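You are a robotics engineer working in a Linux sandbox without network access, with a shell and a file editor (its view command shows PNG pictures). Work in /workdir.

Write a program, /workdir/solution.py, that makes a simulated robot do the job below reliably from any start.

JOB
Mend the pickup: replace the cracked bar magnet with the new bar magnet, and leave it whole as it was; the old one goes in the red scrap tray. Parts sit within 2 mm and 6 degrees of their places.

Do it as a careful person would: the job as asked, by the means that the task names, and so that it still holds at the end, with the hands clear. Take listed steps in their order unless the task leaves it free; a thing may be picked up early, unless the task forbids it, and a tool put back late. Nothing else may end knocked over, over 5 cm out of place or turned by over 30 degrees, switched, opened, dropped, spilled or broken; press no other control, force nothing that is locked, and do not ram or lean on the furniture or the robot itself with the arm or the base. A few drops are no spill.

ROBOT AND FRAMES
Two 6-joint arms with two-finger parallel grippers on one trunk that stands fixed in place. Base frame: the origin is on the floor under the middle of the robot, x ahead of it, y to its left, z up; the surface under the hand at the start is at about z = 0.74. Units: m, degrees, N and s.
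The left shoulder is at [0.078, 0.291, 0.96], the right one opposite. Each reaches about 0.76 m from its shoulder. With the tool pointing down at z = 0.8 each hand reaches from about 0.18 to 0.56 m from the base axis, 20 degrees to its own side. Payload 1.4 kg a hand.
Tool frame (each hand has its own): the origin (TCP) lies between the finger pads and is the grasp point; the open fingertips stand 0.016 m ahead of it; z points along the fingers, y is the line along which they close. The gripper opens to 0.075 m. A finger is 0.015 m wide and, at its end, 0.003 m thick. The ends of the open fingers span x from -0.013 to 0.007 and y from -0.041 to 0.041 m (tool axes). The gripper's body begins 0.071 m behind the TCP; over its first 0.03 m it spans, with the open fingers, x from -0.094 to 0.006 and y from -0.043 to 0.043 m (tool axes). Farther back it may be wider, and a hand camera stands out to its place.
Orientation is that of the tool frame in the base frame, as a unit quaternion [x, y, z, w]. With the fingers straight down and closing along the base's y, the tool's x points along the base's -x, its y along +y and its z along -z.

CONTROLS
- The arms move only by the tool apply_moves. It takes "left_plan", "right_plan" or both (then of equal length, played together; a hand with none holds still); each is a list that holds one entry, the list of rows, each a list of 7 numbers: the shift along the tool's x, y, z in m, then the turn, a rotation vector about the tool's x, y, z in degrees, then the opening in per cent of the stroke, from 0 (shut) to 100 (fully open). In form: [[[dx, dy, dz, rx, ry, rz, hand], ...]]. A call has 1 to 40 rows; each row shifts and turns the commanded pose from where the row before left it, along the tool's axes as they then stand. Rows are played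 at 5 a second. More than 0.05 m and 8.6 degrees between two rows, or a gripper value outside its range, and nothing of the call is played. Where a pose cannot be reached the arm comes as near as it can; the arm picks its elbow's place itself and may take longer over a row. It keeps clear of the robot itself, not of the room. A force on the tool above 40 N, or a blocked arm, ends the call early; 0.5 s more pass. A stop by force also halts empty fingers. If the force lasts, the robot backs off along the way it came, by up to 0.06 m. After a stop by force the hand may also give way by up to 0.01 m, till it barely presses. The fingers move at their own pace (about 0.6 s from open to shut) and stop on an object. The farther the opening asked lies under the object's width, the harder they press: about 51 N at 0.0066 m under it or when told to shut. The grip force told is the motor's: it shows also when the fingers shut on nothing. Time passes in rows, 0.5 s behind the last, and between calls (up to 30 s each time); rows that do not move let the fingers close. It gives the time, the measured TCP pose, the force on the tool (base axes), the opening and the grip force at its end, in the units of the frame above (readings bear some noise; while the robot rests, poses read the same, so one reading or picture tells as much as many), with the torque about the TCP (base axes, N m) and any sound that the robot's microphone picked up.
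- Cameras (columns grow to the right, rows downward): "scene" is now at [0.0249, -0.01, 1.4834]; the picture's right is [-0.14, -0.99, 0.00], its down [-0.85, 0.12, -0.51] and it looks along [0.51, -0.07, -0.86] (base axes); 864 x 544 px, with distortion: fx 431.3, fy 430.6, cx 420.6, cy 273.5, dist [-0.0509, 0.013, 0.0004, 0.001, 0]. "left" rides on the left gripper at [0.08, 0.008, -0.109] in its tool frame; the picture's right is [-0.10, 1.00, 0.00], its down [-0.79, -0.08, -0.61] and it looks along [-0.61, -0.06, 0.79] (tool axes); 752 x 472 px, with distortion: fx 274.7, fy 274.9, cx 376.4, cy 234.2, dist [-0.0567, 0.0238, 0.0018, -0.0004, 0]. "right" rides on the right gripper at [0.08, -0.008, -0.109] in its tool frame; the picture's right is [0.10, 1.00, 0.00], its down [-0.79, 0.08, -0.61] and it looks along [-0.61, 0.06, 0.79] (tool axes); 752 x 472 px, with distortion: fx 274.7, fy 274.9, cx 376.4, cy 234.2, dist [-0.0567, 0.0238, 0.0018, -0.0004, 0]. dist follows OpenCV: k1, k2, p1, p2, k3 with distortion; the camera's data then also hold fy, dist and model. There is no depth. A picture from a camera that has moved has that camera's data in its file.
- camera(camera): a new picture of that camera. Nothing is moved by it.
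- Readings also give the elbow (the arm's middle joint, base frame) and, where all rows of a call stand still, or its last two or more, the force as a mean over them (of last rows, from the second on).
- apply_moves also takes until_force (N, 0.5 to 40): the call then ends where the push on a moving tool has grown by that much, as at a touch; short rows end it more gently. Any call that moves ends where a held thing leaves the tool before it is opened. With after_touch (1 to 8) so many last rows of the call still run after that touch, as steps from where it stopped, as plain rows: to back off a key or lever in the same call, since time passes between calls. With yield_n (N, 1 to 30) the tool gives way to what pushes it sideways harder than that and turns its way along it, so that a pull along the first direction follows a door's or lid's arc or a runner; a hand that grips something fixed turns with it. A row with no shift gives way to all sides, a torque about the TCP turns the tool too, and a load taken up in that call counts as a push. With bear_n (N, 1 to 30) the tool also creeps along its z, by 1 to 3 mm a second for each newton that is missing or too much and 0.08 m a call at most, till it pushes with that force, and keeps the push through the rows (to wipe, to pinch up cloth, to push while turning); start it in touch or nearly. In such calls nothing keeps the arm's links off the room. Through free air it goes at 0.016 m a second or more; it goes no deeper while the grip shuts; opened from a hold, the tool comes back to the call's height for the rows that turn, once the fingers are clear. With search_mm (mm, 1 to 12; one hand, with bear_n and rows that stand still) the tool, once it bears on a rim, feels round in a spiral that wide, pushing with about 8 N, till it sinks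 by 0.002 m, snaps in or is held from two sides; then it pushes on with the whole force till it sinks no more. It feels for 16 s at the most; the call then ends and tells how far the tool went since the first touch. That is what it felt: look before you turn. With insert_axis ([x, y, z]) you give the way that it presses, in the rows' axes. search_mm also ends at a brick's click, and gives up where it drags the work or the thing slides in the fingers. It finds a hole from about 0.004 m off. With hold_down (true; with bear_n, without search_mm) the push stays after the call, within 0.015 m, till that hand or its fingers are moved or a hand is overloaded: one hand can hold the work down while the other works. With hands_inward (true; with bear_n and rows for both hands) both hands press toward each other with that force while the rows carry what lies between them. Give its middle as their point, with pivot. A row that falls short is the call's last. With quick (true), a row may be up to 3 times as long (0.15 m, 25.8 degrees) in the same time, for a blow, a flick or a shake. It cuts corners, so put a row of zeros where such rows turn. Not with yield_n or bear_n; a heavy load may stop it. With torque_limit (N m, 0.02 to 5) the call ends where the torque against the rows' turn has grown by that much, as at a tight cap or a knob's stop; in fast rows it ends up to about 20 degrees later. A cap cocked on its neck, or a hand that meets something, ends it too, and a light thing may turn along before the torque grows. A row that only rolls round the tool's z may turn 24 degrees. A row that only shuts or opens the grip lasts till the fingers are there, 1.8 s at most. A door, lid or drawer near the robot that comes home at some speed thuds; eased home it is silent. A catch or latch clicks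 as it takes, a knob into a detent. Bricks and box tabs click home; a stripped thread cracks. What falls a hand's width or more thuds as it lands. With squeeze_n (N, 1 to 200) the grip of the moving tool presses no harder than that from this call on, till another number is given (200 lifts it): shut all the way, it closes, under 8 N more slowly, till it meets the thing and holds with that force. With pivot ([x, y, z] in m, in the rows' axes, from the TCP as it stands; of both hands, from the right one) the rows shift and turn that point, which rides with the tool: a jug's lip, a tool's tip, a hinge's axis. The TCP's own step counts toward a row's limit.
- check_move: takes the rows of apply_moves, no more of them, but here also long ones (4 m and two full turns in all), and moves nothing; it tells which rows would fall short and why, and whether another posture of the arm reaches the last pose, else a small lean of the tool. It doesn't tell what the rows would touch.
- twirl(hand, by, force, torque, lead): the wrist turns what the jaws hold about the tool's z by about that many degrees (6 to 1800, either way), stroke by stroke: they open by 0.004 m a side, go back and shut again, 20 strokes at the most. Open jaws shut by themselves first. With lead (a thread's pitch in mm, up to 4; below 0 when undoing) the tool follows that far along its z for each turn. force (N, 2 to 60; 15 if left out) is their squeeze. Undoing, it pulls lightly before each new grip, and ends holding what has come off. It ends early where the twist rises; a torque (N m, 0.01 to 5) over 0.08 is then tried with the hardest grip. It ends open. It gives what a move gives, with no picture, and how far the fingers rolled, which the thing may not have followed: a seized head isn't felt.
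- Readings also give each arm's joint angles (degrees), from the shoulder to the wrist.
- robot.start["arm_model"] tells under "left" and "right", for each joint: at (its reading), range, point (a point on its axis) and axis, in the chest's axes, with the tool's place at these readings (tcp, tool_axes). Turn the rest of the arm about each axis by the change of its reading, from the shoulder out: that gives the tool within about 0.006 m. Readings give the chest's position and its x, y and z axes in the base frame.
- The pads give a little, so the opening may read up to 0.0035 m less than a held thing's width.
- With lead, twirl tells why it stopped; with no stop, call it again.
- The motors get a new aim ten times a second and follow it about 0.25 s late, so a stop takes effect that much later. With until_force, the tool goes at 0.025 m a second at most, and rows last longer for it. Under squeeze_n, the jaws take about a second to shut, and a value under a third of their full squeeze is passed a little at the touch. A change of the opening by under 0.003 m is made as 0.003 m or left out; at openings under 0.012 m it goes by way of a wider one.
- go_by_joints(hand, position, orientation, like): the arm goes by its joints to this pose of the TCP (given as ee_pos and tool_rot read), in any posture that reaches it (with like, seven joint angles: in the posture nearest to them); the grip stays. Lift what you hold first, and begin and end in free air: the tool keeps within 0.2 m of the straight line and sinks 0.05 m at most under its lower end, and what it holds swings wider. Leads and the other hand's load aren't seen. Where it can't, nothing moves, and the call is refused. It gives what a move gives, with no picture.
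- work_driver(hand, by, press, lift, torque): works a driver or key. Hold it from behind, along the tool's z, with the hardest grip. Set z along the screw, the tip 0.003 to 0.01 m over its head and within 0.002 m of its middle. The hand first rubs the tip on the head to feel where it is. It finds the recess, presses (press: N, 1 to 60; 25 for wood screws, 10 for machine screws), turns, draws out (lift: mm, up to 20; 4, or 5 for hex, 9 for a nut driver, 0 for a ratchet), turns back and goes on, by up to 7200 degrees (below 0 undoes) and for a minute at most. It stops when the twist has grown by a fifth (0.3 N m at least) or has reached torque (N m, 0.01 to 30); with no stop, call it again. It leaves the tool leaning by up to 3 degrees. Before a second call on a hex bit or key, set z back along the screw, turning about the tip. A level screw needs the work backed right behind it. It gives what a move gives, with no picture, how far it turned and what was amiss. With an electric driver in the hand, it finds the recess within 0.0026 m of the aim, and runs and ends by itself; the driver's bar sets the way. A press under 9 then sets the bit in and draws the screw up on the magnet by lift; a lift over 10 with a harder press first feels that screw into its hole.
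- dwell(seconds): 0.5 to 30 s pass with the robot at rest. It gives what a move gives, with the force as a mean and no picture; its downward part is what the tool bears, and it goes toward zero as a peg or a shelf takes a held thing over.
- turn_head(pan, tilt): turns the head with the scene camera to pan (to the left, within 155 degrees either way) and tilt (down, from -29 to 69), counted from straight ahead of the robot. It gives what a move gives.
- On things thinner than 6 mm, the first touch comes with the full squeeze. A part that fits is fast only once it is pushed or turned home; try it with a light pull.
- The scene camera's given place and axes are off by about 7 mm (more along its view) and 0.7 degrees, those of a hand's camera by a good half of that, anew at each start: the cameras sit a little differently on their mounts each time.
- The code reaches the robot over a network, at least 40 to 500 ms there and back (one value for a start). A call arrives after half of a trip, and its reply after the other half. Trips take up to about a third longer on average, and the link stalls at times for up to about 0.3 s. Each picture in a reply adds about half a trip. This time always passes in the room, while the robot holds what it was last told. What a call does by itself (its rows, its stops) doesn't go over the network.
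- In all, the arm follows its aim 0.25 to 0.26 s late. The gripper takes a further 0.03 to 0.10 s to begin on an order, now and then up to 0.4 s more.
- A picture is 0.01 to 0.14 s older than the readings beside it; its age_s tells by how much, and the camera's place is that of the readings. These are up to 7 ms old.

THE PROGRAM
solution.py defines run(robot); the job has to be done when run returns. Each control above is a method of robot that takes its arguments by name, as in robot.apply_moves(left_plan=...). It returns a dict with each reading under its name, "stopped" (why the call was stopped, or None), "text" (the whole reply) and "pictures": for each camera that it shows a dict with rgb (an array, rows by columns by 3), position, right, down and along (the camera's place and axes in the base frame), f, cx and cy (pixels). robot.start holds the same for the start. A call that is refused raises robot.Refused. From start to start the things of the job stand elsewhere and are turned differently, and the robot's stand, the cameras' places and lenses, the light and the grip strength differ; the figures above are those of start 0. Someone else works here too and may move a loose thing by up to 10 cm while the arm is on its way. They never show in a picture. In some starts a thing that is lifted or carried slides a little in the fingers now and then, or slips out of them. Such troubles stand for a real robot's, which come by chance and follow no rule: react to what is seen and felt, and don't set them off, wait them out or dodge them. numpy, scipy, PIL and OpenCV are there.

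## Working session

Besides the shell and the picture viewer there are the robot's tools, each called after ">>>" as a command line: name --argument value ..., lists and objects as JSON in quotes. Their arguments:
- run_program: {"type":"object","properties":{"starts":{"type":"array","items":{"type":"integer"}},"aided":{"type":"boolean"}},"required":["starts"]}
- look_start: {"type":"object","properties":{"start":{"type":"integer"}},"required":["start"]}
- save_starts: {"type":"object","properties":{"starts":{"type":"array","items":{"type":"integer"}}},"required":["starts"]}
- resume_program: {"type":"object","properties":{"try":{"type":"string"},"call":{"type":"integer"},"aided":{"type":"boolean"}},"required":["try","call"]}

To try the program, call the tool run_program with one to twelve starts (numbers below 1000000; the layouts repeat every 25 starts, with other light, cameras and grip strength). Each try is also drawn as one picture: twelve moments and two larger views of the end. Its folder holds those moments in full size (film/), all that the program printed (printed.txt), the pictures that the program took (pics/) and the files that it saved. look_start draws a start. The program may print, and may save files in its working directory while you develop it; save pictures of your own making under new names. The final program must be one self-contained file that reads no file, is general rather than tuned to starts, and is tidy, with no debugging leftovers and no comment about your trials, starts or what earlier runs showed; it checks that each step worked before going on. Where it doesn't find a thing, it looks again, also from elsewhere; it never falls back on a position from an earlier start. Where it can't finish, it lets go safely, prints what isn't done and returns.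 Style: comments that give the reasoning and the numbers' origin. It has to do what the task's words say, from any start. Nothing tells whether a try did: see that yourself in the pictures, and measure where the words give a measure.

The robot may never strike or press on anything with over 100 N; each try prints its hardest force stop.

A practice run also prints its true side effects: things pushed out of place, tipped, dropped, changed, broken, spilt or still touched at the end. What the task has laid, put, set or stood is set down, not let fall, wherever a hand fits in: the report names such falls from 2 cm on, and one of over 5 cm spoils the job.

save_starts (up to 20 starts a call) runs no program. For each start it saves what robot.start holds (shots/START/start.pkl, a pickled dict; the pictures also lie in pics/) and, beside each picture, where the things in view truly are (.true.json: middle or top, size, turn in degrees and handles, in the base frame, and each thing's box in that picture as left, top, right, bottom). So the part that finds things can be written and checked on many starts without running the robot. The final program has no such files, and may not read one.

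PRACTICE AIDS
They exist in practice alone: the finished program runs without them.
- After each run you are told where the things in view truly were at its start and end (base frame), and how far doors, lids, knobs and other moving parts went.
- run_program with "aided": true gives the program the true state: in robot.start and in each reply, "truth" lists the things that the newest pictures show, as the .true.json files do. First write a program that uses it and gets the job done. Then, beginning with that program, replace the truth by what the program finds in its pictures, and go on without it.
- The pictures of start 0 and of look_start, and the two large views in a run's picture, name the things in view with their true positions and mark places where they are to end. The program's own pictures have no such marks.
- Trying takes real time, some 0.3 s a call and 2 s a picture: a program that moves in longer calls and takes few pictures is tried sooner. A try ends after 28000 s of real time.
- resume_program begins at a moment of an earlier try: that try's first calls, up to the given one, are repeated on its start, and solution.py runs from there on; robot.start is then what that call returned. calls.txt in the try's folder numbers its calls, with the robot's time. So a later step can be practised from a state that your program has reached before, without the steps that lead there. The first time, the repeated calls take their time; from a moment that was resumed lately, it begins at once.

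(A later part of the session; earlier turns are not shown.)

```bash
cd /workdir && cat src/d_arm.py src/e_survey.py
```

```text
# ---------------------------------------------------------------- one arm

WRIST = np.array([-44, 0, -166]) * MM  # where the last two joints' axes meet, in the tool frame


def tool_pose(position, yaw, lean):
    """The tool pointing down, its camera toward the robot at yaw 0, leaning toward the camera by lean."""
    return frame(position, (0, 0, yaw)) @ frame(turn=(0, np.pi - lean, 0))


class Arm:
    """Moves one arm smoothly, making up for its joints' friction, and looks through its camera."""

    # Half of each joint's dead band (degrees): so far its aim must lead before it follows.
    BAND = np.array([0.1, 0.95, 0.3, 0.2, 0.36, 0.32])

    def __init__(self, robot, hand):
        self.robot, self.hand = robot, hand
        start = robot.start
        model = start["arm_model"][hand]
        self.used = [k for k, axis in enumerate(model["axis"]) if norm(axis) > 0.5]  # of seven, one is a blank
        chest = np.array(start["chest axes"]).T
        self.model_angles, self.limits = (np.array(model[key])[self.used] for key in ("at", "range"))
        self.pivots = np.array(model["point"])[self.used] @ chest.T + start["chest position"]
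        self.axes = np.array(model["axis"])[self.used] @ chest.T
        self.axes /= norm(self.axes, axis=1)[:, None]
        self.model_tool = frame(chest @ model["tcp"] + start["chest position"],
                                Rotation.from_matrix(chest @ np.array(model["tool_axes"]).T).as_rotvec())
        self.error = np.eye(4)  # shift, and turn about the TCP, from the read pose to the seen one
        self.read(start)
        self.aim = self.angles.copy()  # the joint angles of the commanded pose
        self.lag = np.zeros(6)  # by how much the aim leads the joints in free air
        self.slack = np.zeros(6)  # where each joint stands in its dead band, from -1 to 1
        self.grip = 100.0
        self.mount = inv(self.reading) @ Picture(start["pictures"][hand]).pose
        self.mount_match = 0.0
        self.find_mount(start["pictures"][hand])

    def find_mount(self, data):
        """The camera sits some millimetres off its given place; the fingers in its picture tell where."""
        picture = Picture(data, self.mount)
        seen, match = picture.locate(fingers(self.opening), np.eye(4), spread(4, 4, 4, 0.4, 0.4, 0.4), 45)
        if match > self.mount_match:
            self.mount, self.mount_match = inv(seen) @ self.mount, match

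    def forward(self, angles):
        """The tool's pose at these joint angles, and its Jacobian (per radian)."""
        moved, pivots, axes = np.eye(4), [], []
        for axis, pivot, angle in zip(self.axes, self.pivots, (angles - self.model_angles) * DEG):
            pivots.append(apply(moved, pivot))
            axes.append(moved[:3, :3] @ axis)
            turn = frame(turn=axis * angle)
            turn[:3, 3] = pivot - turn[:3, :3] @ pivot
            moved = moved @ turn
        pose = moved @ self.model_tool
        return pose, np.r_[np.cross(axes, pose[:3, 3] - pivots).T, np.transpose(axes)]

    def solve(self, reading, angles):
        """Joint angles near the given ones at which the tool reads so; None if out of reach."""
        for _ in range(30):
            pose, jacobian = self.forward(angles)
            miss = np.r_[reading[:3, 3] - pose[:3, 3], twist(reading @ inv(pose))[3:]]
            if norm(miss) < 2e-5:
                return angles
            step = np.linalg.solve(jacobian.T @ jacobian + 1e-6 * np.eye(6), jacobian.T @ miss)
            angles = np.clip(angles + step / max(1, np.abs(step).max() / 0.4) / DEG, *self.limits.T)
        return None

    def reach(self, pose):
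        """Joint angles for this true pose, from the elbow-up posture; None if out of reach."""
        reading = self.corrected(pose, -1)
        if norm(apply(reading, WRIST) - self.pivots[0]) > 0.62:  # more than the arm's links add up to
            return None
        return self.solve(reading, np.array([0.0, 20, 90, 60, 90, 0]))

    def motor(self, angles):
        """The pose of the wrist's motor in the tool frame; it stays behind as the tool rolls."""
        return frame((WRIST[0], 0, 0), (0, 0, -angles[5] * DEG * (self.axes[5] @ self.model_tool[:3, 2])))

    def corrected(self, pose, sign=1):
        """A read pose as it truly is, or with sign -1 a true pose as it will read."""
        error = self.error if sign > 0 else frame(*-twist(self.error).reshape(2, 3))
        result = error @ pose
        result[:3, 3] = pose[:3, 3] + error[:3, 3]
        return result

    @property
    def pose(self):
        return self.corrected(self.reading)

    def learn_pose(self, pose, reading=None):
        """The tool was seen to be at this pose, at its present reading or at an earlier one."""
        reading = self.reading if reading is None else reading
        self.error = pose @ inv(reading)
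        self.error[:3, 3] = pose[:3, 3] - reading[:3, 3]

    def read(self, reply):
        self.reply = reply
        self.opening = reply[self.hand + "_opening"]
        self.reading = frame(reply[self.hand + "_ee_pos"],
                             Rotation.from_quat(reply[self.hand + "_tool_rot"]).as_rotvec())
        rounded = np.array(reply[self.hand + "_joint angles"])[self.used]
        exact = self.solve(self.reading, rounded)
        self.angles = rounded if exact is None else exact

    def play(self, aims, **options):
        """Play one row for each of these aims."""
        poses = [self.forward(angles)[0] for angles in [self.aim, *aims]]
        rows = [[*(twist(inv(a) @ b) / (1, 1, 1, DEG, DEG, DEG)).tolist(), self.grip]
                for a, b in zip(poses, poses[1:])]
        self.read(self.robot.apply_moves(**{self.hand + "_plan": [rows]}, **options))
        self.aim = aims[-1].copy()
        if self.reply["stopped"] or "out of reach" in self.reply["text"]:
            self.aim = self.angles + self.lag  # the robot has given up the rest of the command
            raise Trouble(f"the {self.hand} arm stopped: {self.reply['stopped'] or 'out of reach'}")

    def follow(self, waypoints, contact=False, lead=1.0):
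        """Go along these joint angles, easing in and out, since an abrupt stop leaves the arm swinging.

        With contact, what the arm falls short by is put down to a touch and not to its own sag."""
        path = np.array([self.angles, *waypoints])
        poses = [self.forward(angles)[0] for angles in path]
        steps = np.array([twist(inv(a) @ b) for a, b in zip(poses, poses[1:])])
        rows = np.max([norm(steps[:, :3], axis=1) / 0.018, norm(steps[:, 3:], axis=1) / (4 * DEG),
                       np.abs(np.diff(path, axis=0)).max(1) / 4], axis=0)
        marks = np.r_[0, np.cumsum(rows + 1e-6)]
        count = int(np.clip(marks[-1] + 5, 5, 38))
        eased = marks[-1] * (1 - np.cos(np.pi * np.arange(count + 1) / count)) / 2
        track = np.array([np.interp(eased, marks, column) for column in path.T]).T
        before, slack, aims = self.angles, self.slack, []
        for a, b in zip(track, track[1:]):
            # A joint that is to turn by 0.15 degrees gets its aim carried across the whole dead band.
            slack = np.clip(slack + np.clip((b - a) / 0.075, -1, 1), -1, 1)
            aims.append(b + self.lag + (slack - self.slack) * self.BAND * lead)
        self.play(aims + aims[-1:] * 2)
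        lag = aims[-1] - track[-1] if contact else self.aim - self.angles
        within = np.clip(self.slack + (lag - self.lag) / (self.BAND * lead), -1, 1)
        moved = self.angles - before
        self.slack = np.where((np.abs(track - before).max(0) > 1) | contact, slack,
                              np.where(np.abs(moved) > 0.12, np.sign(moved), within))
        self.lag = lag

    def line(self, start, goal, angles):
        """Joint angles along the straight way between two true poses; None if it leaves the reach."""
        turn = twist(inv(start) @ goal)[3:]
        count = 1 + int(max(norm(goal[:3, 3] - start[:3, 3]) / 0.01, norm(turn) / (10 * DEG)))
        way = []
        for share in np.arange(1, count + 1) / count:
            pose = start @ frame(turn=turn * share)
            pose[:3, 3] += share * (goal[:3, 3] - start[:3, 3])
            angles = self.solve(self.corrected(pose, -1), angles)
            if angles is None:
                return None
            way.append(angles)
        return way

    def move(self, goal, contact=False):
        way = self.line(self.pose, goal, self.angles)
        if way is None:
            raise Trouble(f"the {self.hand} arm does not reach {goal[:3, 3].round(3)}")
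        self.follow(way, contact)

    def nudge(self, goal, contact=False, tilt=2 * DEG):
        """A small, exact step, for which the two stickiest joints stand still if the tool tilts no more for it."""
        pose, jacobian = self.forward(self.angles)
        goal = self.corrected(goal, -1)
        weight = np.array([1, 1, 0.5, 0.02, 0.02, 0.06])
        miss = np.r_[goal[:3, 3] - pose[:3, 3], twist(goal @ inv(pose))[3:]] * weight
        jacobian = jacobian * weight[:, None]
        step = np.linalg.solve(jacobian.T @ jacobian + np.diag([1e-6, 1, 1e-6, 1e-6, 1, 1e-4]), jacobian.T @ miss)
        if norm((jacobian @ step - miss)[3:5]) / weight[3] > tilt:
            self.move(self.corrected(goal), contact)
        else:
            self.follow([self.angles + step / DEG], contact, lead=0.5)

    def touch(self, goal, depth):
        """Sink to the goal, and up to depth past it, until something bears the hand.

        The force readings drown in friction, but the soft arm shows a touch by falling short."""
        for past in np.arange(4 * MM, depth + 5 * MM, 4 * MM):
            self.nudge(raised(goal, -past), contact=True)
            if self.pose[2, 3] - goal[2, 3] + past > 3.5 * MM:
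                return
        raise Trouble(f"the {self.hand} hand felt nothing under it")

    def relax(self):
        """Stop pressing: aim at where the hand is."""
        self.follow([self.angles], contact=True)

    def set_opening(self, opening, **options):
        self.grip = float(np.clip(100 * opening / 0.075, 0, 100))
        self.play([self.aim], **options)

    def look(self):
        """A picture from the hand's camera, in which the fingers are known to be in the way."""
        picture = Picture(self.robot.camera(camera=self.hand)["pictures"][self.hand], self.pose @ self.mount)
        picture.in_front = [(fingers(self.opening), self.pose, 0.8 * MM)]
        return picture


# ---------------------------------------------------------------- the table, seen from the head

class Survey:
    """A head-camera picture, sorted by colour and searched for things that lie on the table."""

    CELL = 2 * MM
    ORIGIN = np.array([0.05, -0.6])  # the map covers all that the arms can reach
    SIZE = (450, 650)

    def __init__(self, picture):
        self.picture = picture
        red, green, blue = cv2.split(cv2.GaussianBlur(picture.rgb, (0, 0), 0.7) + 4)
        warmth, light = np.log(2 * red / (green + blue)), red + green + blue
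        # The teal table top fills most of the space before the robot; other colours are taken against it.
        ahead = picture.project(np.eye(4), np.mgrid[0.35:0.6:0.01, -0.25:0.25:0.01, TABLE:1].reshape(3, -1).T)
        ahead = tuple(np.clip(ahead, 0, picture.size - 1).astype(int).T[::-1])
        warmth = warmth - np.percentile(warmth[ahead], 30)
        light = light / np.median(light[ahead][warmth[ahead] < 0.1])
        self.bare = (warmth < 0.15) & (light > 0.3) & (light < 1.7)  # grey lies at 0.3 and wood at 0.8
        top = cv2.convexHull(cv2.findNonZero(self.largest(self.bare).astype(np.uint8)))
        self.top = cv2.fillConvexPoly(np.zeros(light.shape, np.uint8), top, 1) > 0
        self.other = self.top & ~self.bare
        self.red = self.other & (warmth > 0.55) & (green < 1.3 * blue)
        self.pale = self.other & ~self.red & (light > 0.9)
        self.dark = self.other & (light < 0.9)
        self.dull = self.other & ~self.red
        self.unclaimed = np.ones(light.shape, bool)

    @staticmethod
    def largest(mask):
        mask = cv2.morphologyEx(mask.astype(np.uint8), cv2.MORPH_OPEN, np.ones((5, 5)))
        _, labels, stats, _ = cv2.connectedComponentsWithStats(mask, connectivity=4)
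        return labels == 1 + stats[1:, cv2.CC_STAT_AREA].argmax()

    def from_above(self, mask, height=0.0):
        """A mask of the picture as a map (rows along x, columns along y) at a height over the table."""
        cells = np.indices(self.SIZE).reshape(2, -1).T * self.CELL + self.ORIGIN
        pixels = self.picture.project(np.eye(4), np.c_[cells, np.full(len(cells), TABLE + height)])
        return cv2.remap(mask.astype(np.float32), pixels.reshape(*self.SIZE, 2).astype(np.float32), None,
                         cv2.INTER_LINEAR)

    def patches(self, mask, half_x, half_y, height, count):
        """The poses at which an oblong of this size is best filled by the mask, with bare table round it."""
        filled, bare = self.from_above(mask & self.unclaimed, height), self.from_above(self.bare, height)
        reach = int((np.hypot(half_x, half_y) + 0.02) / self.CELL)
        x, y = np.mgrid[-reach:reach + 1, -reach:reach + 1] * self.CELL
        best, yaws = np.zeros(self.SIZE), np.zeros(self.SIZE)
        for yaw in np.arange(-180, 0, 6) * DEG:
            out = np.maximum(np.abs(x * np.cos(yaw) + y * np.sin(yaw)) - half_x,
                             np.abs(y * np.cos(yaw) - x * np.sin(yaw)) - half_y)
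            inside, around = out < 0, (out > 0.004) & (out < 0.014)
            score = (cv2.filter2D(filled, -1, inside / inside.sum())
                     * (0.2 + 0.8 * cv2.filter2D(bare, -1, around / around.sum())))
            yaws[score > best] = yaw
            best = np.maximum(best, score)
        found = []
        while len(found) < count and best.max() > 0.25:
            cell = np.unravel_index(best.argmax(), self.SIZE)
            found.append((flat(*(self.ORIGIN + np.multiply(cell, self.CELL)), yaws[cell]), best.max()))
            cv2.circle(best, (int(cell[1]), int(cell[0])), int(half_x / self.CELL), 0, -1)
        return found

    def find(self, shape, mask, least=0.55):
        """The pose of the thing of this shape and colour, or None; its pixels then count as taken."""
        half_x, half_y, height = shape.size
        doubt = spread(8, 6, 0.5, 0.2, 0.2, 4)
        if shape is LEAFLET:  # only the strip along its front foot lies near the table
            half_y, height, doubt = 0.02, 0, spread(12, 12, 5, 0.4, 0.4, 2)
        best, best_merit = None, 0
        for pose, fill in self.patches(mask, half_x, half_y, min(height, 0.03) / 2, 3):
            if pose[:2, 1] @ pose[:2, 3] < 0:  # y is to point away from the robot
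                pose = pose @ frame(turn=(0, 0, np.pi))
            pose, match = self.picture.locate(shape, pose, doubt, 30)
            if match > least and match * fill > best_merit:
                best, best_merit = flat(*pose[:2, 3], heading(pose)), match * fill
        if best is not None:
            self.claim(shape, best)
        return best

    def claim(self, shape, pose):
        outline = cv2.convexHull(self.picture.project(pose, shape.corners).round().astype(np.int32))
        taken = cv2.fillConvexPoly(np.zeros(self.bare.shape, np.uint8), outline, 1)
        self.unclaimed &= cv2.dilate(taken, np.ones((3, 3))) == 0
```

```bash
cd /workdir && cat src/f_bench.py
```

```text
# ---------------------------------------------------------------- what is where, and how to get at it

CRACKED, NEW = "cracked magnet", "new magnet"
SHAPES = {"leaflet": LEAFLET, "tray": TRAY, "rest": REST, "sill": SILL, 
          "cover": COVER, "bobbin": BOBBIN, CRACKED: MAGNET, NEW: MAGNET}


class Grasp:
    """One way to hold a part: with which arm, and the tool's pose in the part's frame."""

    # How high over a part's underside the fingertips stay: they go right down for the thin magnet,
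    # and for the bobbin, so as to hold both its flanges.
    TIPS = {MAGNET: 0, BOBBIN: 0, COVER: 6 * MM}

    def __init__(self, arm, shape, quarter, lean):
        self.arm, self.shape, self.lean, self.by_ends = arm, shape, lean, quarter % 2 == 1
        # A fingertip's lowest corner lies 16 mm ahead of the TCP and 6.4 mm toward the camera.
        height = self.TIPS[shape] + 16 * MM * np.cos(lean) + 6.4 * MM * np.sin(lean)
        self.pose = frame(turn=(0, 0, quarter * np.pi / 2)) @ tool_pose((-10 * MM * np.sin(lean), 0, height), 0, lean)
        self.width = 2 * shape.size[0 if self.by_ends else 1]
        # Round the magnet the fingers open only so far that their tips stay over the 30 mm baseplate.
        self.opening = self.width + (9 if shape is MAGNET else 14) * MM
        self.outline = whole_hand(self.opening).points[::4]


class Bench:
    """The places of all things, and plans to move a part among them."""

    def __init__(self, arms):
        self.arms = arms
        self.place = {}
        self.seated = [CRACKED, "bobbin", "cover"]  # the parts in the pickup, from the bottom up
        self.room = None  # a map of how far the bare table reaches round each spot
        self.grasps = {shape: [Grasp(arm, shape, quarter, lean * DEG) for arm in arms
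                               for quarter in range(0, 4, 1 if shape is MAGNET else 2) for lean in range(10, 41, 5)]
                       for shape, _ in LAYERS}

    def shape(self, name):
        return PICKUP[len(self.seated)] if name == "pickup" else SHAPES[name]

    def seat(self, name):
        return raised(self.place["pickup"], dict(LAYERS)[SHAPES[name]])

    def in_tray(self, pose):
        return bool((np.abs((inv(self.place["tray"]) @ pose)[:2, 3]) < TRAY.size[:2]).all())

    def over_pickup(self, pose):
        return bool((np.abs((inv(self.place["pickup"]) @ pose)[:2, 3]) < PICKUP[0].size[:2]).all())

    def others(self, *names):
        """The shape and pose of each thing but the named ones; seated parts count with the pickup."""
        return [(self.shape(name), pose) for name, pose in self.place.items()
                if name not in names and name not in self.seated]

    def gap(self, points, *names):
        """The least distance of these points from the things but the named ones."""
        return min(shape.distance(apply(inv(pose), points)) for shape, pose in self.others(*names))

    def effort(self, name, grasp, pose):
        """How awkward it is to take or leave the part at this pose; infinite if it cannot be done."""
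        tool = pose @ grasp.pose
        angles = grasp.arm.reach(tool)
        nested = self.over_pickup(pose)
        if angles is None or (nested and grasp.by_ends):
            return np.inf
        spare = np.abs(grasp.arm.limits - angles[:, None]).min()
        outline = apply(tool, grasp.outline)
        motor = apply(tool @ grasp.arm.motor(angles), MOTOR.points[::4])
        gap = min(self.gap(outline[outline[:, 2] > pose[2, 3] + 4 * MM], name, "pickup" if nested else name),
                  # The wrist also has to get there from above, and its place is known less well.
                  self.gap(np.r_[motor, motor + (0, 0, 0.05)], name) - 0.012)
        # The hand's seen pose may yet differ by some degrees and millimetres from the planned one.
        if spare < 8 or angles[2] < 33 or gap < 5 * MM:
            return np.inf
        # An elbow that is bent by less than 55 degrees moves the hand unevenly.
        return (max(grasp.lean / DEG / 10, grasp.lean / DEG / 3 - 7) + max(0, 55 - angles[2]) / 4 + max(0, 20 - spare) / 4
                + max(0, 0.02 - gap) / (3 * MM) + 3 * grasp.by_ends)

    def options(self, name, poses, grasps=None):
        """For each grasp that serves at one of these poses: the least effort, and that pose; easiest first."""
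        found = {}
        for grasp in self.grasps[SHAPES[name]] if grasps is None else grasps:
            effort, pose = min(((self.effort(name, grasp, pose), pose) for pose in poses), key=lambda e: e[0])
            if effort < np.inf:
                found[grasp] = effort, pose
        return dict(sorted(found.items(), key=lambda item: item[1][0]))

    def free_spots(self, name, near, yaw, apart=10):
        """Poses on the table that leave room for the fingers round the part, the nearest first.

        They lie so many cells of the map apart."""
        shape = SHAPES[name]
        rim = apply(frame(turn=(0, 0, yaw)), ring(*shape.size[:2] / MM, 3, shape.size[1] / MM))
        rim = np.r_[rim, (rim + np.roll(rim, 1, 0)) / 2]
        cells = np.argwhere(self.room[::apart, ::apart] > 0.036) * apart * Survey.CELL + Survey.ORIGIN
        for x, y in cells[norm(cells - near, axis=1).argsort()]:
            points = rim + (x, y, TABLE)
            room = self.room[tuple(((points[:, :2] - Survey.ORIGIN) / Survey.CELL).astype(int).T)]
            if room.min() > 0.03 and self.gap(points, name) > (0.028 if shape is MAGNET else 0.035):
                yield flat(x, y, yaw)

    def plan(self, name, target, held=None):
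        """The grasp and the goal for moving a part to the "pickup", the "tray" or the "table".

        Where no grasp serves well at both ends, the goal is a spot on the table from which one does."""
        pose = self.place[name]
        takes = {held: (0, pose)} if held else self.options(name, [pose])
        if target == "pickup":  # only the magnet is the same either way round
            goals = [self.seat(name) @ frame(turn=(0, 0, a)) for a in ((0, np.pi) if name == NEW else (0,))]
        elif target == "tray":
            goals = [raised(self.place["tray"], 4 * MM) @ frame(turn=(0, 0, a)) for a in np.arange(8) * np.pi / 4]
        else:  # toward the arm's own side, so that the middle stays free for passing things between the hands
            near = pose[:2, 3] + (-0.08, 0.12 if all(g.arm.hand == "left" for g in list(takes)[:1]) else -0.12)
            goals = list(islice((spot for spot in self.free_spots(name, near, heading(pose))
                                 if any(self.effort(name, grasp, spot) < 5 for grasp in takes)), 6))
        leaves = self.options(name, goals) if goals else {}
        plans = [(takes[grasp][0] + leaves[grasp][0], grasp, leaves[grasp][1]) for grasp in takes if grasp in leaves]
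        if not any(effort < 9 for effort, _, _ in plans):
            plans += self.relays(name, takes, leaves)
        if not plans:
            raise Trouble(f"neither hand can bring the {name} to the {target}")
        return min(plans, key=lambda plan: plan[0])[1:]

    def relays(self, name, takes, leaves):
        """Plans that lay the part down on the way, where both arms reach well, to take it anew."""
        takes, leaves = ({grasp: options[grasp][0] for grasp in list(options)[:8]} for options in (takes, leaves))
        plans = []
        for yaw in np.arange(8) * np.pi / 4:
            for spot in islice(self.free_spots(name, np.array([0.38, 0.0]), yaw, 15), 12):
                there = self.options(name, [spot], [*takes, *leaves])
                onward = min((leaves[grasp] + there[grasp][0] for grasp in leaves if grasp in there), default=None)
                plans += [(takes[grasp] + there[grasp][0] + onward, grasp, spot)
                          for grasp in takes if grasp in there and onward is not None]
        return plans

    def route(self, arm, goal, outline, *names):
        """The ways up, across and down to the goal, as low as the things in between allow."""
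        for height in np.arange(0.02, 0.25, 0.01):
            start, end = (raised(pose, max(0, TABLE + height - apply(pose, outline)[:, 2].min()))
                          for pose in (arm.pose, goal))
            up, last = arm.line(arm.pose, start, arm.angles), arm.reach(end)
            down = None if up is None or last is None else arm.line(end, goal, last)
            if down is None:
                continue
            across = np.linspace(up[-1], last, 2 + int(np.abs(last - up[-1]).max() / 2))
            swept = np.vstack([apply(arm.corrected(arm.forward(angles)[0]),
                                     np.r_[outline, apply(arm.motor(angles), MOTOR.points[::4])]) for angles in across])
            # On its way the arm strays by up to about a centimetre.
            if swept[:, 2].min() > TABLE + 0.015 and self.gap(swept[swept[:, 2] < TABLE + 0.3], *names) > 0.015:
                return [way for way in (up, across, down) if len(way) > 1]
        raise Trouble(f"there is no clear way for the {arm.hand} hand")
```

```bash
cd /workdir && cat src/g_job.py; cat dev/hook.py; cat mk.sh; cat dev/p1.py; cat dev/ov.py; cat dev/u.py
```

```text
# ---------------------------------------------------------------- the job

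SQUEEZE = 20  # N: holds the cover against its snap, and is gentle on the winding and the cracked magnet
FAR = spread(10, 10, 8, 2.5, 2.5, 3)  # how far a thing may be from where a hand expects it after a long move
NEAR = spread(2.5, 2.5, 2.5, 1, 1, 1)  # and after a short one


class Job:
    def __init__(self, robot):
        self.robot = robot
        self.arms = [Arm(robot, "left"), Arm(robot, "right")]
        self.bench = Bench(self.arms)
        self.held = None  # the name of the part in a hand, its grasp, and its pose in the tool frame

    # ------------------------------------------------------------ getting about

    @staticmethod
    def aside(arm):
        """Where an arm is out of the head's view of the table, and out of the other arm's way."""
        return tool_pose((0.21, 0.33 if arm.hand == "left" else -0.33, 1.0), 0, 10 * DEG)

    def withdraw(self, arm):
        if norm((inv(self.aside(arm)) @ arm.pose)[:3, 3]) > 0.05:
            self.travel(arm, self.aside(arm))

    def travel(self, arm, goal):
        outline, names = whole_hand(arm.opening).points[::4], []
        if self.held:
            name, _, hold = self.held
            outline, names = np.r_[outline, apply(hold, SHAPES[name].points[::2])], [name]
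        for way in self.bench.route(arm, goal, outline, *names):
            arm.follow(way)

    # ------------------------------------------------------------ looking

    def head_views(self):
        """Surveys of the table: straight on, and then from other angles for as long as they are asked for."""
        for pan, tilt in [(3, 56), (15, 50), (-12, 62)]:
            self.robot.turn_head(pan=pan, tilt=tilt)
            view = Survey(Picture(self.robot.camera(camera="scene")["pictures"]["scene"]))
            for arm in self.arms:
                view.claim(whole_hand(arm.opening + 0.03), arm.pose)
                view.claim(MOTOR, arm.pose @ arm.motor(arm.angles))
            yield view

    def survey(self):
        """Find all things with the head's camera."""
        bench = self.bench
        for view in self.head_views():
            found = {}
            if "pickup" in bench.place:  # its board is screwed to the table
                view.claim(bench.shape("pickup"), bench.place["pickup"])
            else:
                found["pickup"] = view.find(bench.shape("pickup"), view.dull)
            for name, mask in [("leaflet", view.other), ("tray", view.red), ("rest", view.pale),
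                               ("cover", view.pale), ("bobbin", view.dark), (NEW, view.dark), (CRACKED, view.dull)]:
                if name not in bench.seated and not (name == CRACKED and self.scrapped()):
                    found[name] = view.find(SHAPES[name], mask)
            for name, pose in found.items():
                if pose is not None:
                    if name in bench.place and pose[:2, 0] @ bench.place[name][:2, 0] < 0 and name != "leaflet":
                        pose = pose @ frame(turn=(0, 0, np.pi))
                    bench.place[name] = pose
            bare = cv2.morphologyEx(view.from_above(view.bare), cv2.MORPH_CLOSE, np.ones((4, 4))) > 0.5
            bench.room = cv2.distanceTransform(np.pad(bare, 1).astype(np.uint8), cv2.DIST_L2, 5)[1:-1, 1:-1] * view.CELL
            missing = [name for name, pose in found.items() if pose is None]
            if not missing:
                for name in bench.seated:
                    bench.place[name] = bench.seat(name)
                if "sill" not in bench.place:
                    bench.place["sill"] = view.picture.locate(SILL, bench.place["pickup"],
                                                              spread(6, 6, 2, 0.3, 0.3, 1), 15)[0]
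                return
        raise Trouble("the head's camera does not find the " + ", ".join(missing))

    def scrapped(self):
        return CRACKED in self.bench.place and self.bench.in_tray(self.bench.place[CRACKED])

    def sight(self, arm, picture, name, doubt, least=0.42):
        """Find a thing that lies level in a hand's picture, and learn from it how the hand truly stands."""
        expected = self.bench.place[name]
        pose, match = picture.locate(self.bench.shape(name), expected, doubt, 120 if doubt[0] > 5 * MM else 20)
        if match < least:
            raise Trouble(f"the {arm.hand} hand does not see the {name} where it was")
        if name != "pickup":  # only the pickup is fixed
            self.bench.place[name] = flat(*pose[:2, 3], heading(pose), expected[2, 3])
        arm.learn_pose(self.bench.place[name] @ inv(pose) @ arm.pose)
        picture.move(arm.pose @ arm.mount)

    def see_held(self, arm):
        """A picture from the hand that holds a part, with the part's place in the fingers measured anew."""
        name, grasp, _ = self.held
        picture = arm.look()
        # Flat pads leave a part free only to slide along them and to turn about their common axis.
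        doubt = spread(0.4, 3, 2.5, 4, 0.5, 0.5) if grasp.by_ends else spread(4, 0.4, 2.5, 0.5, 4, 0.5)
        pose, match = picture.locate(grasp.shape, arm.pose @ inv(grasp.pose), doubt, 45)
        if match < 0.4 or abs(arm.opening - grasp.width) > 4 * MM:
            raise Trouble(f"the {name} is not in the fingers as it should be")
        self.held = name, grasp, inv(arm.pose) @ pose
        picture.in_front.append((grasp.shape, pose, 1 * MM))
        return picture

    # ------------------------------------------------------------ fine work

    @staticmethod
    def steer(arm, look, height, aside, above):
        """Bring the hand to a height over the pose that look() gives, to within so much aside and above."""
        for _ in range(12):
            goal = look()
            miss = goal[:3, 3] + (0, 0, height) - arm.pose[:3, 3]
            turn = twist(goal @ inv(arm.pose))[3:]
            # A turn about the upright counts by what it does to a part's ends, 30 mm out.
            if norm(miss[:2]) + 0.03 * abs(turn[2]) < aside and abs(miss[2]) < above and norm(turn) < 3 * DEG:
                return goal
            if norm(miss) > 0.02:
                arm.move(raised(goal, height))
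            else:
                arm.nudge(raised(goal, height))
        raise Trouble(f"the {arm.hand} hand does not settle over its goal")

    def pick(self, name, grasp):
        arm, bench = grasp.arm, self.bench
        mark = "pickup" if name in bench.seated else name

        def look(doubt=NEAR):
            self.sight(arm, arm.look(), mark, doubt)
            return bench.place[name] @ grasp.pose

        clear = grasp.shape.size[2] - Grasp.TIPS[grasp.shape]  # so far up, the fingertips pass over the part
        arm.set_opening(grasp.opening)
        self.travel(arm, raised(bench.place[name] @ grasp.pose, clear + 0.045))
        arm.move(raised(look(FAR), clear + 0.012))
        goal = self.steer(arm, look, clear + 8 * MM, 2.5 * MM, 7 * MM)
        if grasp.shape is MAGNET or (grasp.shape is BOBBIN and name not in bench.seated):
            arm.touch(self.steer(arm, look, 5 * MM, 1.8 * MM, 4 * MM), 8 * MM)
        else:
            arm.nudge(goal)
            self.steer(arm, look, -MM, 2 * MM, 1.5 * MM)
        arm.set_opening(0, squeeze_n=SQUEEZE)
        arm.relax()
        if abs(arm.opening - grasp.width) > 4 * MM:
            raise Trouble(f"the fingers missed the {name}")
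        self.held = name, grasp, inv(grasp.pose)
        if name in bench.seated:
            bench.seated.remove(name)
        # Straight up until the part is over the pins, 44 mm high; from the table, just off it.
        arm.move(raised(arm.pose, max(0.02, TABLE + 0.06 - bench.place[name][2, 3] if mark == "pickup" else 0)))
        self.see_held(arm)

    def let_go(self):
        name, grasp, hold = self.held
        arm = grasp.arm
        arm.relax()
        self.bench.place[name] = arm.pose @ hold
        arm.set_opening(grasp.opening)
        self.held = None

    def lay_down(self, goal):
        """Set the held part down on the table or in the tray."""
        name, grasp, _ = self.held
        arm, bench = grasp.arm, self.bench
        if bench.in_tray(goal):
            within = inv(bench.place["tray"]) @ goal
            self.travel(arm, raised(goal, 0.045) @ inv(self.held[2]))
            self.sight(arm, self.see_held(arm), "tray", FAR)
            goal = bench.place["tray"] @ within
            arm.move(raised(goal, 0.015) @ inv(self.held[2]))
        else:
            self.travel(arm, raised(goal, 0.02) @ inv(self.held[2]))
            self.see_held(arm)
        arm.nudge(raised(goal, 6 * MM) @ inv(self.held[2]))
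        arm.touch(goal @ inv(self.held[2]), 0.02)
        self.let_go()
        pose = bench.place[name]
        bench.place[name] = flat(*pose[:2, 3], heading(pose), goal[2, 3])
        arm.move(raised(arm.pose, grasp.shape.size[2] + 0.02))
        self.sight(arm, arm.look(), name, FAR)

    def insert(self, seat):
        """Lower the held part into its seat in the pickup."""
        name, grasp, _ = self.held
        arm, bench = grasp.arm, self.bench

        def look(doubt=NEAR):
            self.sight(arm, self.see_held(arm), "pickup", doubt)
            return seat @ inv(self.held[2])

        # How high over its seat a part first meets what guides it: the spacers, the pins, the bobbin.
        entry = {MAGNET: 6.5 * MM, BOBBIN: 8 * MM, COVER: 18.6 * MM}[grasp.shape]
        self.travel(arm, raised(seat, entry + 0.03) @ inv(self.held[2]))
        arm.move(raised(look(FAR), entry + 0.012))
        self.steer(arm, look, entry + 5 * MM, 1.5 * MM, 4 * MM)
        for _ in range(5):
            goal = self.steer(arm, look, entry + 2.5 * MM, 0.7 * MM, 1.8 * MM)
            arm.touch(goal, 8 * MM)
            look()
            heights = self.heights(name, arm.pose @ self.held[2])
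            if heights.max() < (6 * MM if name == "cover" else 2.4 * MM):
                break
            arm.nudge(raised(arm.pose, entry + 3 * MM - heights.min()))
        else:
            raise Trouble(f"the {name} does not go into its seat")
        if name == "cover":
            self.press_home(arm)
        self.let_go()
        bench.seated.append(name)
        bench.place[name] = seat
        arm.move(raised(arm.pose, grasp.shape.size[2] + 0.02))
        self.sight(arm, arm.look(), "pickup", NEAR * 2)

    def heights(self, name, pose):
        """How high the corners of a part's underside are over its seat."""
        corners = ring(*SHAPES[name].size[:2] / MM, 0)
        return apply(inv(self.bench.seat(name)) @ pose, corners)[:, 2]

    def press_home(self, arm):
        down = (inv(arm.pose)[:3, :3] @ (0, 0, -1)).tolist()
        arm.play([arm.aim] * 20, bear_n=10, insert_axis=down)

    # ------------------------------------------------------------ the order of work

    def next_step(self):
        """The part to move next and where to, or None when all is done."""
        seated, whole = self.bench.seated, [NEW, "bobbin", "cover"]
        if seated != whole[:len(seated)]:
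            return seated[-1], "tray" if seated[-1] == CRACKED else "table"
        if not self.scrapped():
            return CRACKED, "tray"
        return (whole[len(seated)], "pickup") if seated != whole else None

    def begin(self):
        """Take the arms aside, survey the table, and learn from the first pictures how the hands stand."""
        pictures = [Picture(self.robot.start["pictures"][arm.hand], arm.pose @ arm.mount) for arm in self.arms]
        starts = [arm.reading for arm in self.arms]
        for arm in self.arms:
            arm.follow([arm.reach(self.aside(arm))])
        self.survey()
        for arm, picture, start in zip(self.arms, pictures, starts):
            picture.in_front = [(fingers(arm.opening), start, 2 * MM)]
            pose, match = picture.locate(PICKUP[3], self.bench.place["pickup"], spread(20, 20, 20, 3.5, 3.5, 3.5), 120)
            if match > 0.6:
                arm.learn_pose(self.bench.place["pickup"] @ inv(pose) @ start, start)

    def transfer(self, name, target):
        grasp, goal = self.bench.plan(name, target)
        for arm in self.arms:
            if arm is not grasp.arm:
                self.withdraw(arm)
        self.pick(name, grasp)
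        if self.bench.over_pickup(goal):
            self.insert(goal)
        else:
            self.lay_down(goal)

    def recover(self):
        if self.held:
            name, grasp, _ = self.held
            grasp.arm.play([grasp.arm.aim] * 4)
            if abs(grasp.arm.opening - grasp.width) < 4 * MM:
                self.lay_down(self.bench.plan(name, "table", grasp)[1])
            self.held = None
        for arm in self.arms:
            if arm.pose[2, 3] < TABLE + 0.1:
                arm.move(raised(arm.pose, TABLE + 0.12 - arm.pose[2, 3]))
            self.withdraw(arm)
        self.survey()

    def work(self):
        self.begin()
        troubles = 0
        while (step := self.next_step()) and troubles < 3:
            try:
                self.transfer(*step)
            except Trouble:
                troubles += 1
                self.recover()
        for arm in self.arms:
            self.withdraw(arm)


def run(robot):
    Job(robot).work()


# ======== development hook
import pickle as _pk, traceback as _tb, time as _time
_F=open('log.txt','w');_FITS=[];_S=dict(n=0,t=0,pic=None)
def _v(x): return ' '.join('%5.1f'%v for v in x)
def _md(M): return _v(twist(M)/spread(1,1,1,1,1,1))
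def _say(*a): print('%3d %5.0f'%(_S['n'],_S['t']),*a,file=_F,flush=True)
def _nm(sh):
    for n,s in [*SHAPES.items(),*((f'P{k}',p) for k,p in enumerate(PICKUP))]:
        if s is sh: return n.split()[-1]
    return 'fingers'
class _Robot:
    def __init__(s,r): s.r=r;s.start=r.start;s.Refused=r.Refused
    def __getattr__(s,k):
        f=getattr(s.r,k)
        def g(**kw):
            o=f(**kw);_S['n']+=1;_S['t']=o.get('t',_S['t'])
            if k=='camera':_S['pic']='%03d_%s'%(_S['n'],kw['camera'])
            for l in o['text'].split('\n'):
                if l.startswith('heard') or 'leant' in l:_say('   ',l)
            if o.get('stopped'):_say('    STOP',o['stopped'])
            if 'bear_n' in kw:_say('    TEXT',o['text'][:400].replace('\n',' / '))
            return o
        return g
_loc=Picture.locate
def _locate(s,shape,expected,doubt,*a):
    r=_loc(s,shape,expected,doubt,*a)
    if s.size[0]<800:
        _say('      see %-7s %.2f'%(_nm(shape),r[1]),_md(inv(expected)@r[0]))
    _FITS.append((_S['pic'],_nm(shape),expected,r[0],r[1],s.pose,[(x.pieces,p,m) for x,p,m in s.in_front],shape.pieces if _nm(shape)=='fingers' else None))
    return r
Picture.locate=_locate
def _wrap(cls,k,show):
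    f=getattr(cls,k)
    def g(s,*a,**kw):
        t=show(s,*a,**kw)
        if t:_say(t)
        return f(s,*a,**kw)
    setattr(cls,k,g)
def _after(cls,k,show):
    f=getattr(cls,k)
    def g(s,*a,**kw):
        r=f(s,*a,**kw);_say(show(s,r,*a,**kw));return r
    setattr(cls,k,g)
def _mv(k):
    f=getattr(Arm,k)
    def g(s,goal,*a,**kw):
        p=s.pose;f(s,goal,*a,**kw);q=s.pose
        _say('    %-5s'%k,_v(1000*(goal-p)[:3,3]),'|',_v(twist(goal@inv(p))[3:]/DEG),' left',_v(1000*(goal-q)[:3,3]),'|',_v(twist(goal@inv(q))[3:]/DEG),' F',_v(s.reply[s.hand+'_wrist_force']))
    setattr(Arm,k,g)
_mv('move');_mv('nudge')
_wrap(Job,'pick',lambda s,n,g:f'PICK {n} {g.arm.hand} lean {g.lean/DEG:.0f} ends {g.by_ends} at {_md(s.bench.place[n])}')
_wrap(Job,'lay_down',lambda s,g:f'LAY {_md(g)}')
_wrap(Job,'insert',lambda s,g:'INSERT')
_wrap(Job,'travel',lambda s,a,g:f'  travel {a.hand} err {_md(a.error)}')
_after(Job,'heights',lambda s,r,n,p:f'  HEIGHTS {_v(1000*r)} off {_md(inv(s.bench.seat(n))@p)}')
_after(Job,'survey',lambda s,r:'SURVEY '+'; '.join('%s %.0f %.0f %.0f'%(n,*1000*p[:2,3],heading(p)/DEG) for n,p in s.bench.place.items()))
_after(Arm,'set_opening',lambda s,r,o,**k:'  grip %.1f -> %.1f'%(1000*o,1000*s.opening))
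_ti=Trouble.__init__
def _tinit(s,*a): _ti(s,*a);_say('TROUBLE',*a);print(_S['n'],*a)
Trouble.__init__=_tinit
_run=run
def run(robot):
    try: _run(_Robot(robot))
    except Exception as e:
        _F.write(_tb.format_exc());print('EXC',repr(e))
    finally:
        _say('END cpu %.0f'%_time.process_time());_pk.dump(_FITS,open('fits.pkl','wb'));_F.close()
cd /workdir; cat src/*.py dev/hook.py > solution.py; python3 -m pyflakes solution.py 2>/dev/null; python3 -c "import ast;ast.parse(open('solution.py').read())"
# offline planning for all layouts
exec(open('/workdir/dev/u.py').read())
class Rb: pass
r=Rb();r.start=pickle.load(open('shots/0/start.pkl','rb'))
arms=[Arm(r,'left'),Arm(r,'right')];B=Bench(arms)
N={'pickup cover':'pickup','pickup leaflet':'leaflet','red scrap tray':'tray','magnet rest':'rest','new bar magnet':NEW}
for s in map(int,sys.argv[1:]) if sys.argv[1:] else range(25):
    T=truth(s);B.seated=[CRACKED,'bobbin','cover'];B.place={N[n]:flat(*t['centre'][:2],t['yaw']*DEG) for n,t in T.items() if n in N}
    if 'leaflet' in B.place:B.place['leaflet']=B.place['leaflet']@frame((0,-.0765,0))
    B.place['sill']=B.place['pickup']
    for n in B.seated:B.place[n]=B.seat(n)
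    c=np.indices(Survey.SIZE).reshape(2,-1).T*Survey.CELL+Survey.ORIGIN;q=apply(inv(B.place['pickup']),np.c_[c,0*c[:,0]])
    B.room=np.minimum(np.minimum(q[:,1]+.19,.3-q[:,1]),.5-np.abs(q[:,0]-.1)).reshape(Survey.SIZE).clip(0)
    J=Job.__new__(Job);J.bench=B;o='';t0=time.time()
    for k in range(12):
        st=J.next_step()
        if not st:break
        g,G=B.plan(*st);n=st[0]
        o+=' |%s %s%d%s e%.0f+%.0f'%(n[:3],g.arm.hand[0],round(g.lean/DEG),'E'*g.by_ends,B.effort(n,g,B.place[n]),B.effort(n,g,G))
        if n in B.seated:B.seated.remove(n)
        B.place[n]=G
        if B.over_pickup(G):B.seated.append(n)
        elif not B.in_tray(G):o+=' (%.2f,%.2f,%d)'%(*G[:2,3],round(heading(G)/DEG))
    print(s,o,'%.0fs'%(time.time()-t0),flush=True)
# ov.py run cols zoom call[:crop]...
exec(open('/workdir/dev/u.py').read())
def load(run):
    run=glob.glob(f'/workdir/runs/{run}')[0];F=pickle.load(open(run+'/fits.pkl','rb'))
    calls=[int(l.split()[0]) for l in open(run+'/calls.txt') if 'camera' in l]
    files=[f for f in sorted(glob.glob(run+'/pics/*.png'),key=lambda f:int(os.path.basename(f).split('_')[0])) if '/000_' not in f]
    return F,dict(zip(calls,files))
SH={**{n.split()[-1]:s for n,s in SHAPES.items()},**{f'P{k}':p for k,p in enumerate(PICKUP)}}
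def pic_of(f,file):
    p=Picture(loadpic(file),f[5]);p.in_front=[(Shape(x),P,m) for x,P,m in f[6]];return p
if __name__=='__main__':
    F,files=load(sys.argv[1]);ims=[];z=float(sys.argv[3])
    for a in sys.argv[4:]:
        c,*cr=a.split(':');c=int(c);cr=tuple(map(int,cr[0].split(','))) if cr else (235,40,515,320)
        fs=[f for f in F if f[0] and int(f[0].split('_')[0])==c]
        p=Picture(loadpic(files[c]));im=draw(p,[],cr,z,f'{c} '+' '.join('%s %.2f'%(f[1],f[4]) for f in fs))
        for k,f in enumerate(fs):
            p=pic_of(f,files[c]);B=SH[f[1]] if f[7] is None else Shape(f[7]);it=[(B,f[3])]
            L=[p.project(f[3],p.visible_edges(B,f[3])[0])]
            if k==0 and p.in_front and p.size[0]<800:
                B,P,_=p.in_front[0];keep=p.in_front;p.in_front=[];L.append(p.project(P,p.visible_edges(B,P)[0]))
            for j,U in enumerate(L):
                for u in (U-cr[:2]+.5)*z-.5:
                    if np.abs(u).max()<1e4: cv2.circle(im,(int(u[0]*16),int(u[1]*16)),13,(255,255,0) if j else [(255,0,255),(0,255,0),(0,0,255)][k%3],-1,cv2.LINE_AA,4)
        ims.append(im)
    sheet(ims,int(sys.argv[2]))
import sys,glob,json,pickle,time,os
import numpy as np,cv2
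np.set_printoptions(precision=2,suppress=True,linewidth=220,formatter={'float':lambda x:'%6.2f'%x})
for f in sorted(glob.glob('/workdir/src/*.py')): exec(compile(open(f).read(),f,'exec'))
def loadpic(f):
    d=json.load(open(f[:-4]+'.json'));d['rgb']=cv2.imread(f)[:,:,::-1].copy();return d
def draw(pic,items,crop=(215,0,535,280),z=3,txt=''):
    im=cv2.resize(np.clip(pic.rgb[crop[1]:crop[3],crop[0]:crop[2]],0,255).astype(np.uint8),None,fx=z,fy=z,interpolation=cv2.INTER_CUBIC)
    for k,(B,M) in enumerate(items):
        for u in (pic.project(M,pic.visible_edges(B,M)[0])-crop[:2]+.5)*z-.5:
            if np.abs(u).max()<1e4: cv2.circle(im,(int(u[0]*16),int(u[1]*16)),13,[(255,0,255),(0,255,0),(0,0,255),(255,255,0)][k%4],-1,cv2.LINE_AA,4)
    cv2.putText(im,txt,(4,14),0,.5,(255,255,255),1)
    return im
def sheet(ims,cols,f='/workdir/pics/m1.png'):
    h=max(m.shape[0] for m in ims);w=max(m.shape[1] for m in ims);W=np.zeros((h*((len(ims)+cols-1)//cols),w*cols,3),np.uint8)
    for i,m in enumerate(ims):W[i//cols*h:i//cols*h+m.shape[0],i%cols*w:i%cols*w+m.shape[1]]=m
    cv2.imwrite(f,W[:,:,::-1])
def mmdeg(M): return twist(M)/spread(1,1,1,1,1,1)
S10=[1,2,7,8,11,13,17,19,21,22,23,24]
def toolpose(e):
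    M=np.eye(4);M[:3,:3]=e[5];M[:3,3]=e[4];return M
def calibrate(D,keys,groups,reaches,lam=.1,verbose=True):
    """groups: list of dict(pose, expected, doubt, views=[(pic, make(D)->Shape, cachekey)])"""
    x0=np.array([D[k] for k in keys],float);x=x0.copy();nx=len(x);lam=np.array([lam.get(k,.1) if isinstance(lam,dict) else lam for k in keys])
    for r in reaches:
        D={**D,**dict(zip(keys,x))};cache={};H=np.zeros((nx+6*len(groups),)*2);g=np.zeros(len(H));E=[]
        for j,G in enumerate(groups):
            M=G['pose'];s=slice(nx+6*j,nx+6*j+6)
            for p,mk,ck in G['views']:
                if ck not in cache:
                    B=mk(D);dP=[]
                    for k in keys:
                        for h in(-.003,.003):
                            B2=mk({**D,k:D[k]+h})
                            if len(B2.points)==len(B.points):dP.append((B2.points-B.points)/h);break
                        else: dP.append(0*B.points)
                    cache[ck]=B,np.array(dP),{tuple(q):i for i,q in enumerate(B.points)}
                B,dP,ix=cache[ck];P,A=p.visible_edges(B,M)
                if len(P)<15:continue
                i=[ix[tuple(q)] for q in P];u,n=p.edge_normals(M,P,A);q,w=p.nearest_edges(u,n,r);f=lambda M,X:((p.project(M,X)-q)*n).sum(1);e=f(M,P)
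                J=np.array([(f(M,P+.01*dP[a][i])-e)/.01 for a in range(nx)]+[(f(M@frame(d[:3],d[3:]),P)-e)/1e-5 for d in np.eye(6)*1e-5]).T
                W=w/(1+(e/(.3*r))**2);id_=np.r_[np.arange(nx),np.arange(s.start,s.stop)]
                H[np.ix_(id_,id_)]+=J.T@(J*W[:,None]);g[id_]+=J.T@(W*e);E+=list(e[w>.5])
            H[s,s]+=np.diag(G['doubt']**-2);g[s]+=twist(inv(G['expected'])@M)*G['doubt']**-2
        H[:nx,:nx]+=np.diag(lam);g[:nx]+=lam*(x-x0);d=-np.linalg.solve(H,g);x=x+d[:nx]
        for j,G in enumerate(groups):G['pose']=G['pose']@frame(d[nx+6*j:][:3],d[nx+6*j+3:][:3])
    if verbose:print({k:round(float(v),2) for k,v in zip(keys,x)},round(float(np.median(np.abs(E))),3))
    return {**D,**dict(zip(keys,x))}
def truth(s):
    T={}
    for k in (s%25,s%25+25):
        for f in glob.glob(f'/workdir/shots/{k}/pics/*.true.json'):
            for t in json.load(open(f))['things']:
                if 'centre' in t: T[t['name']]=t
    return T
```

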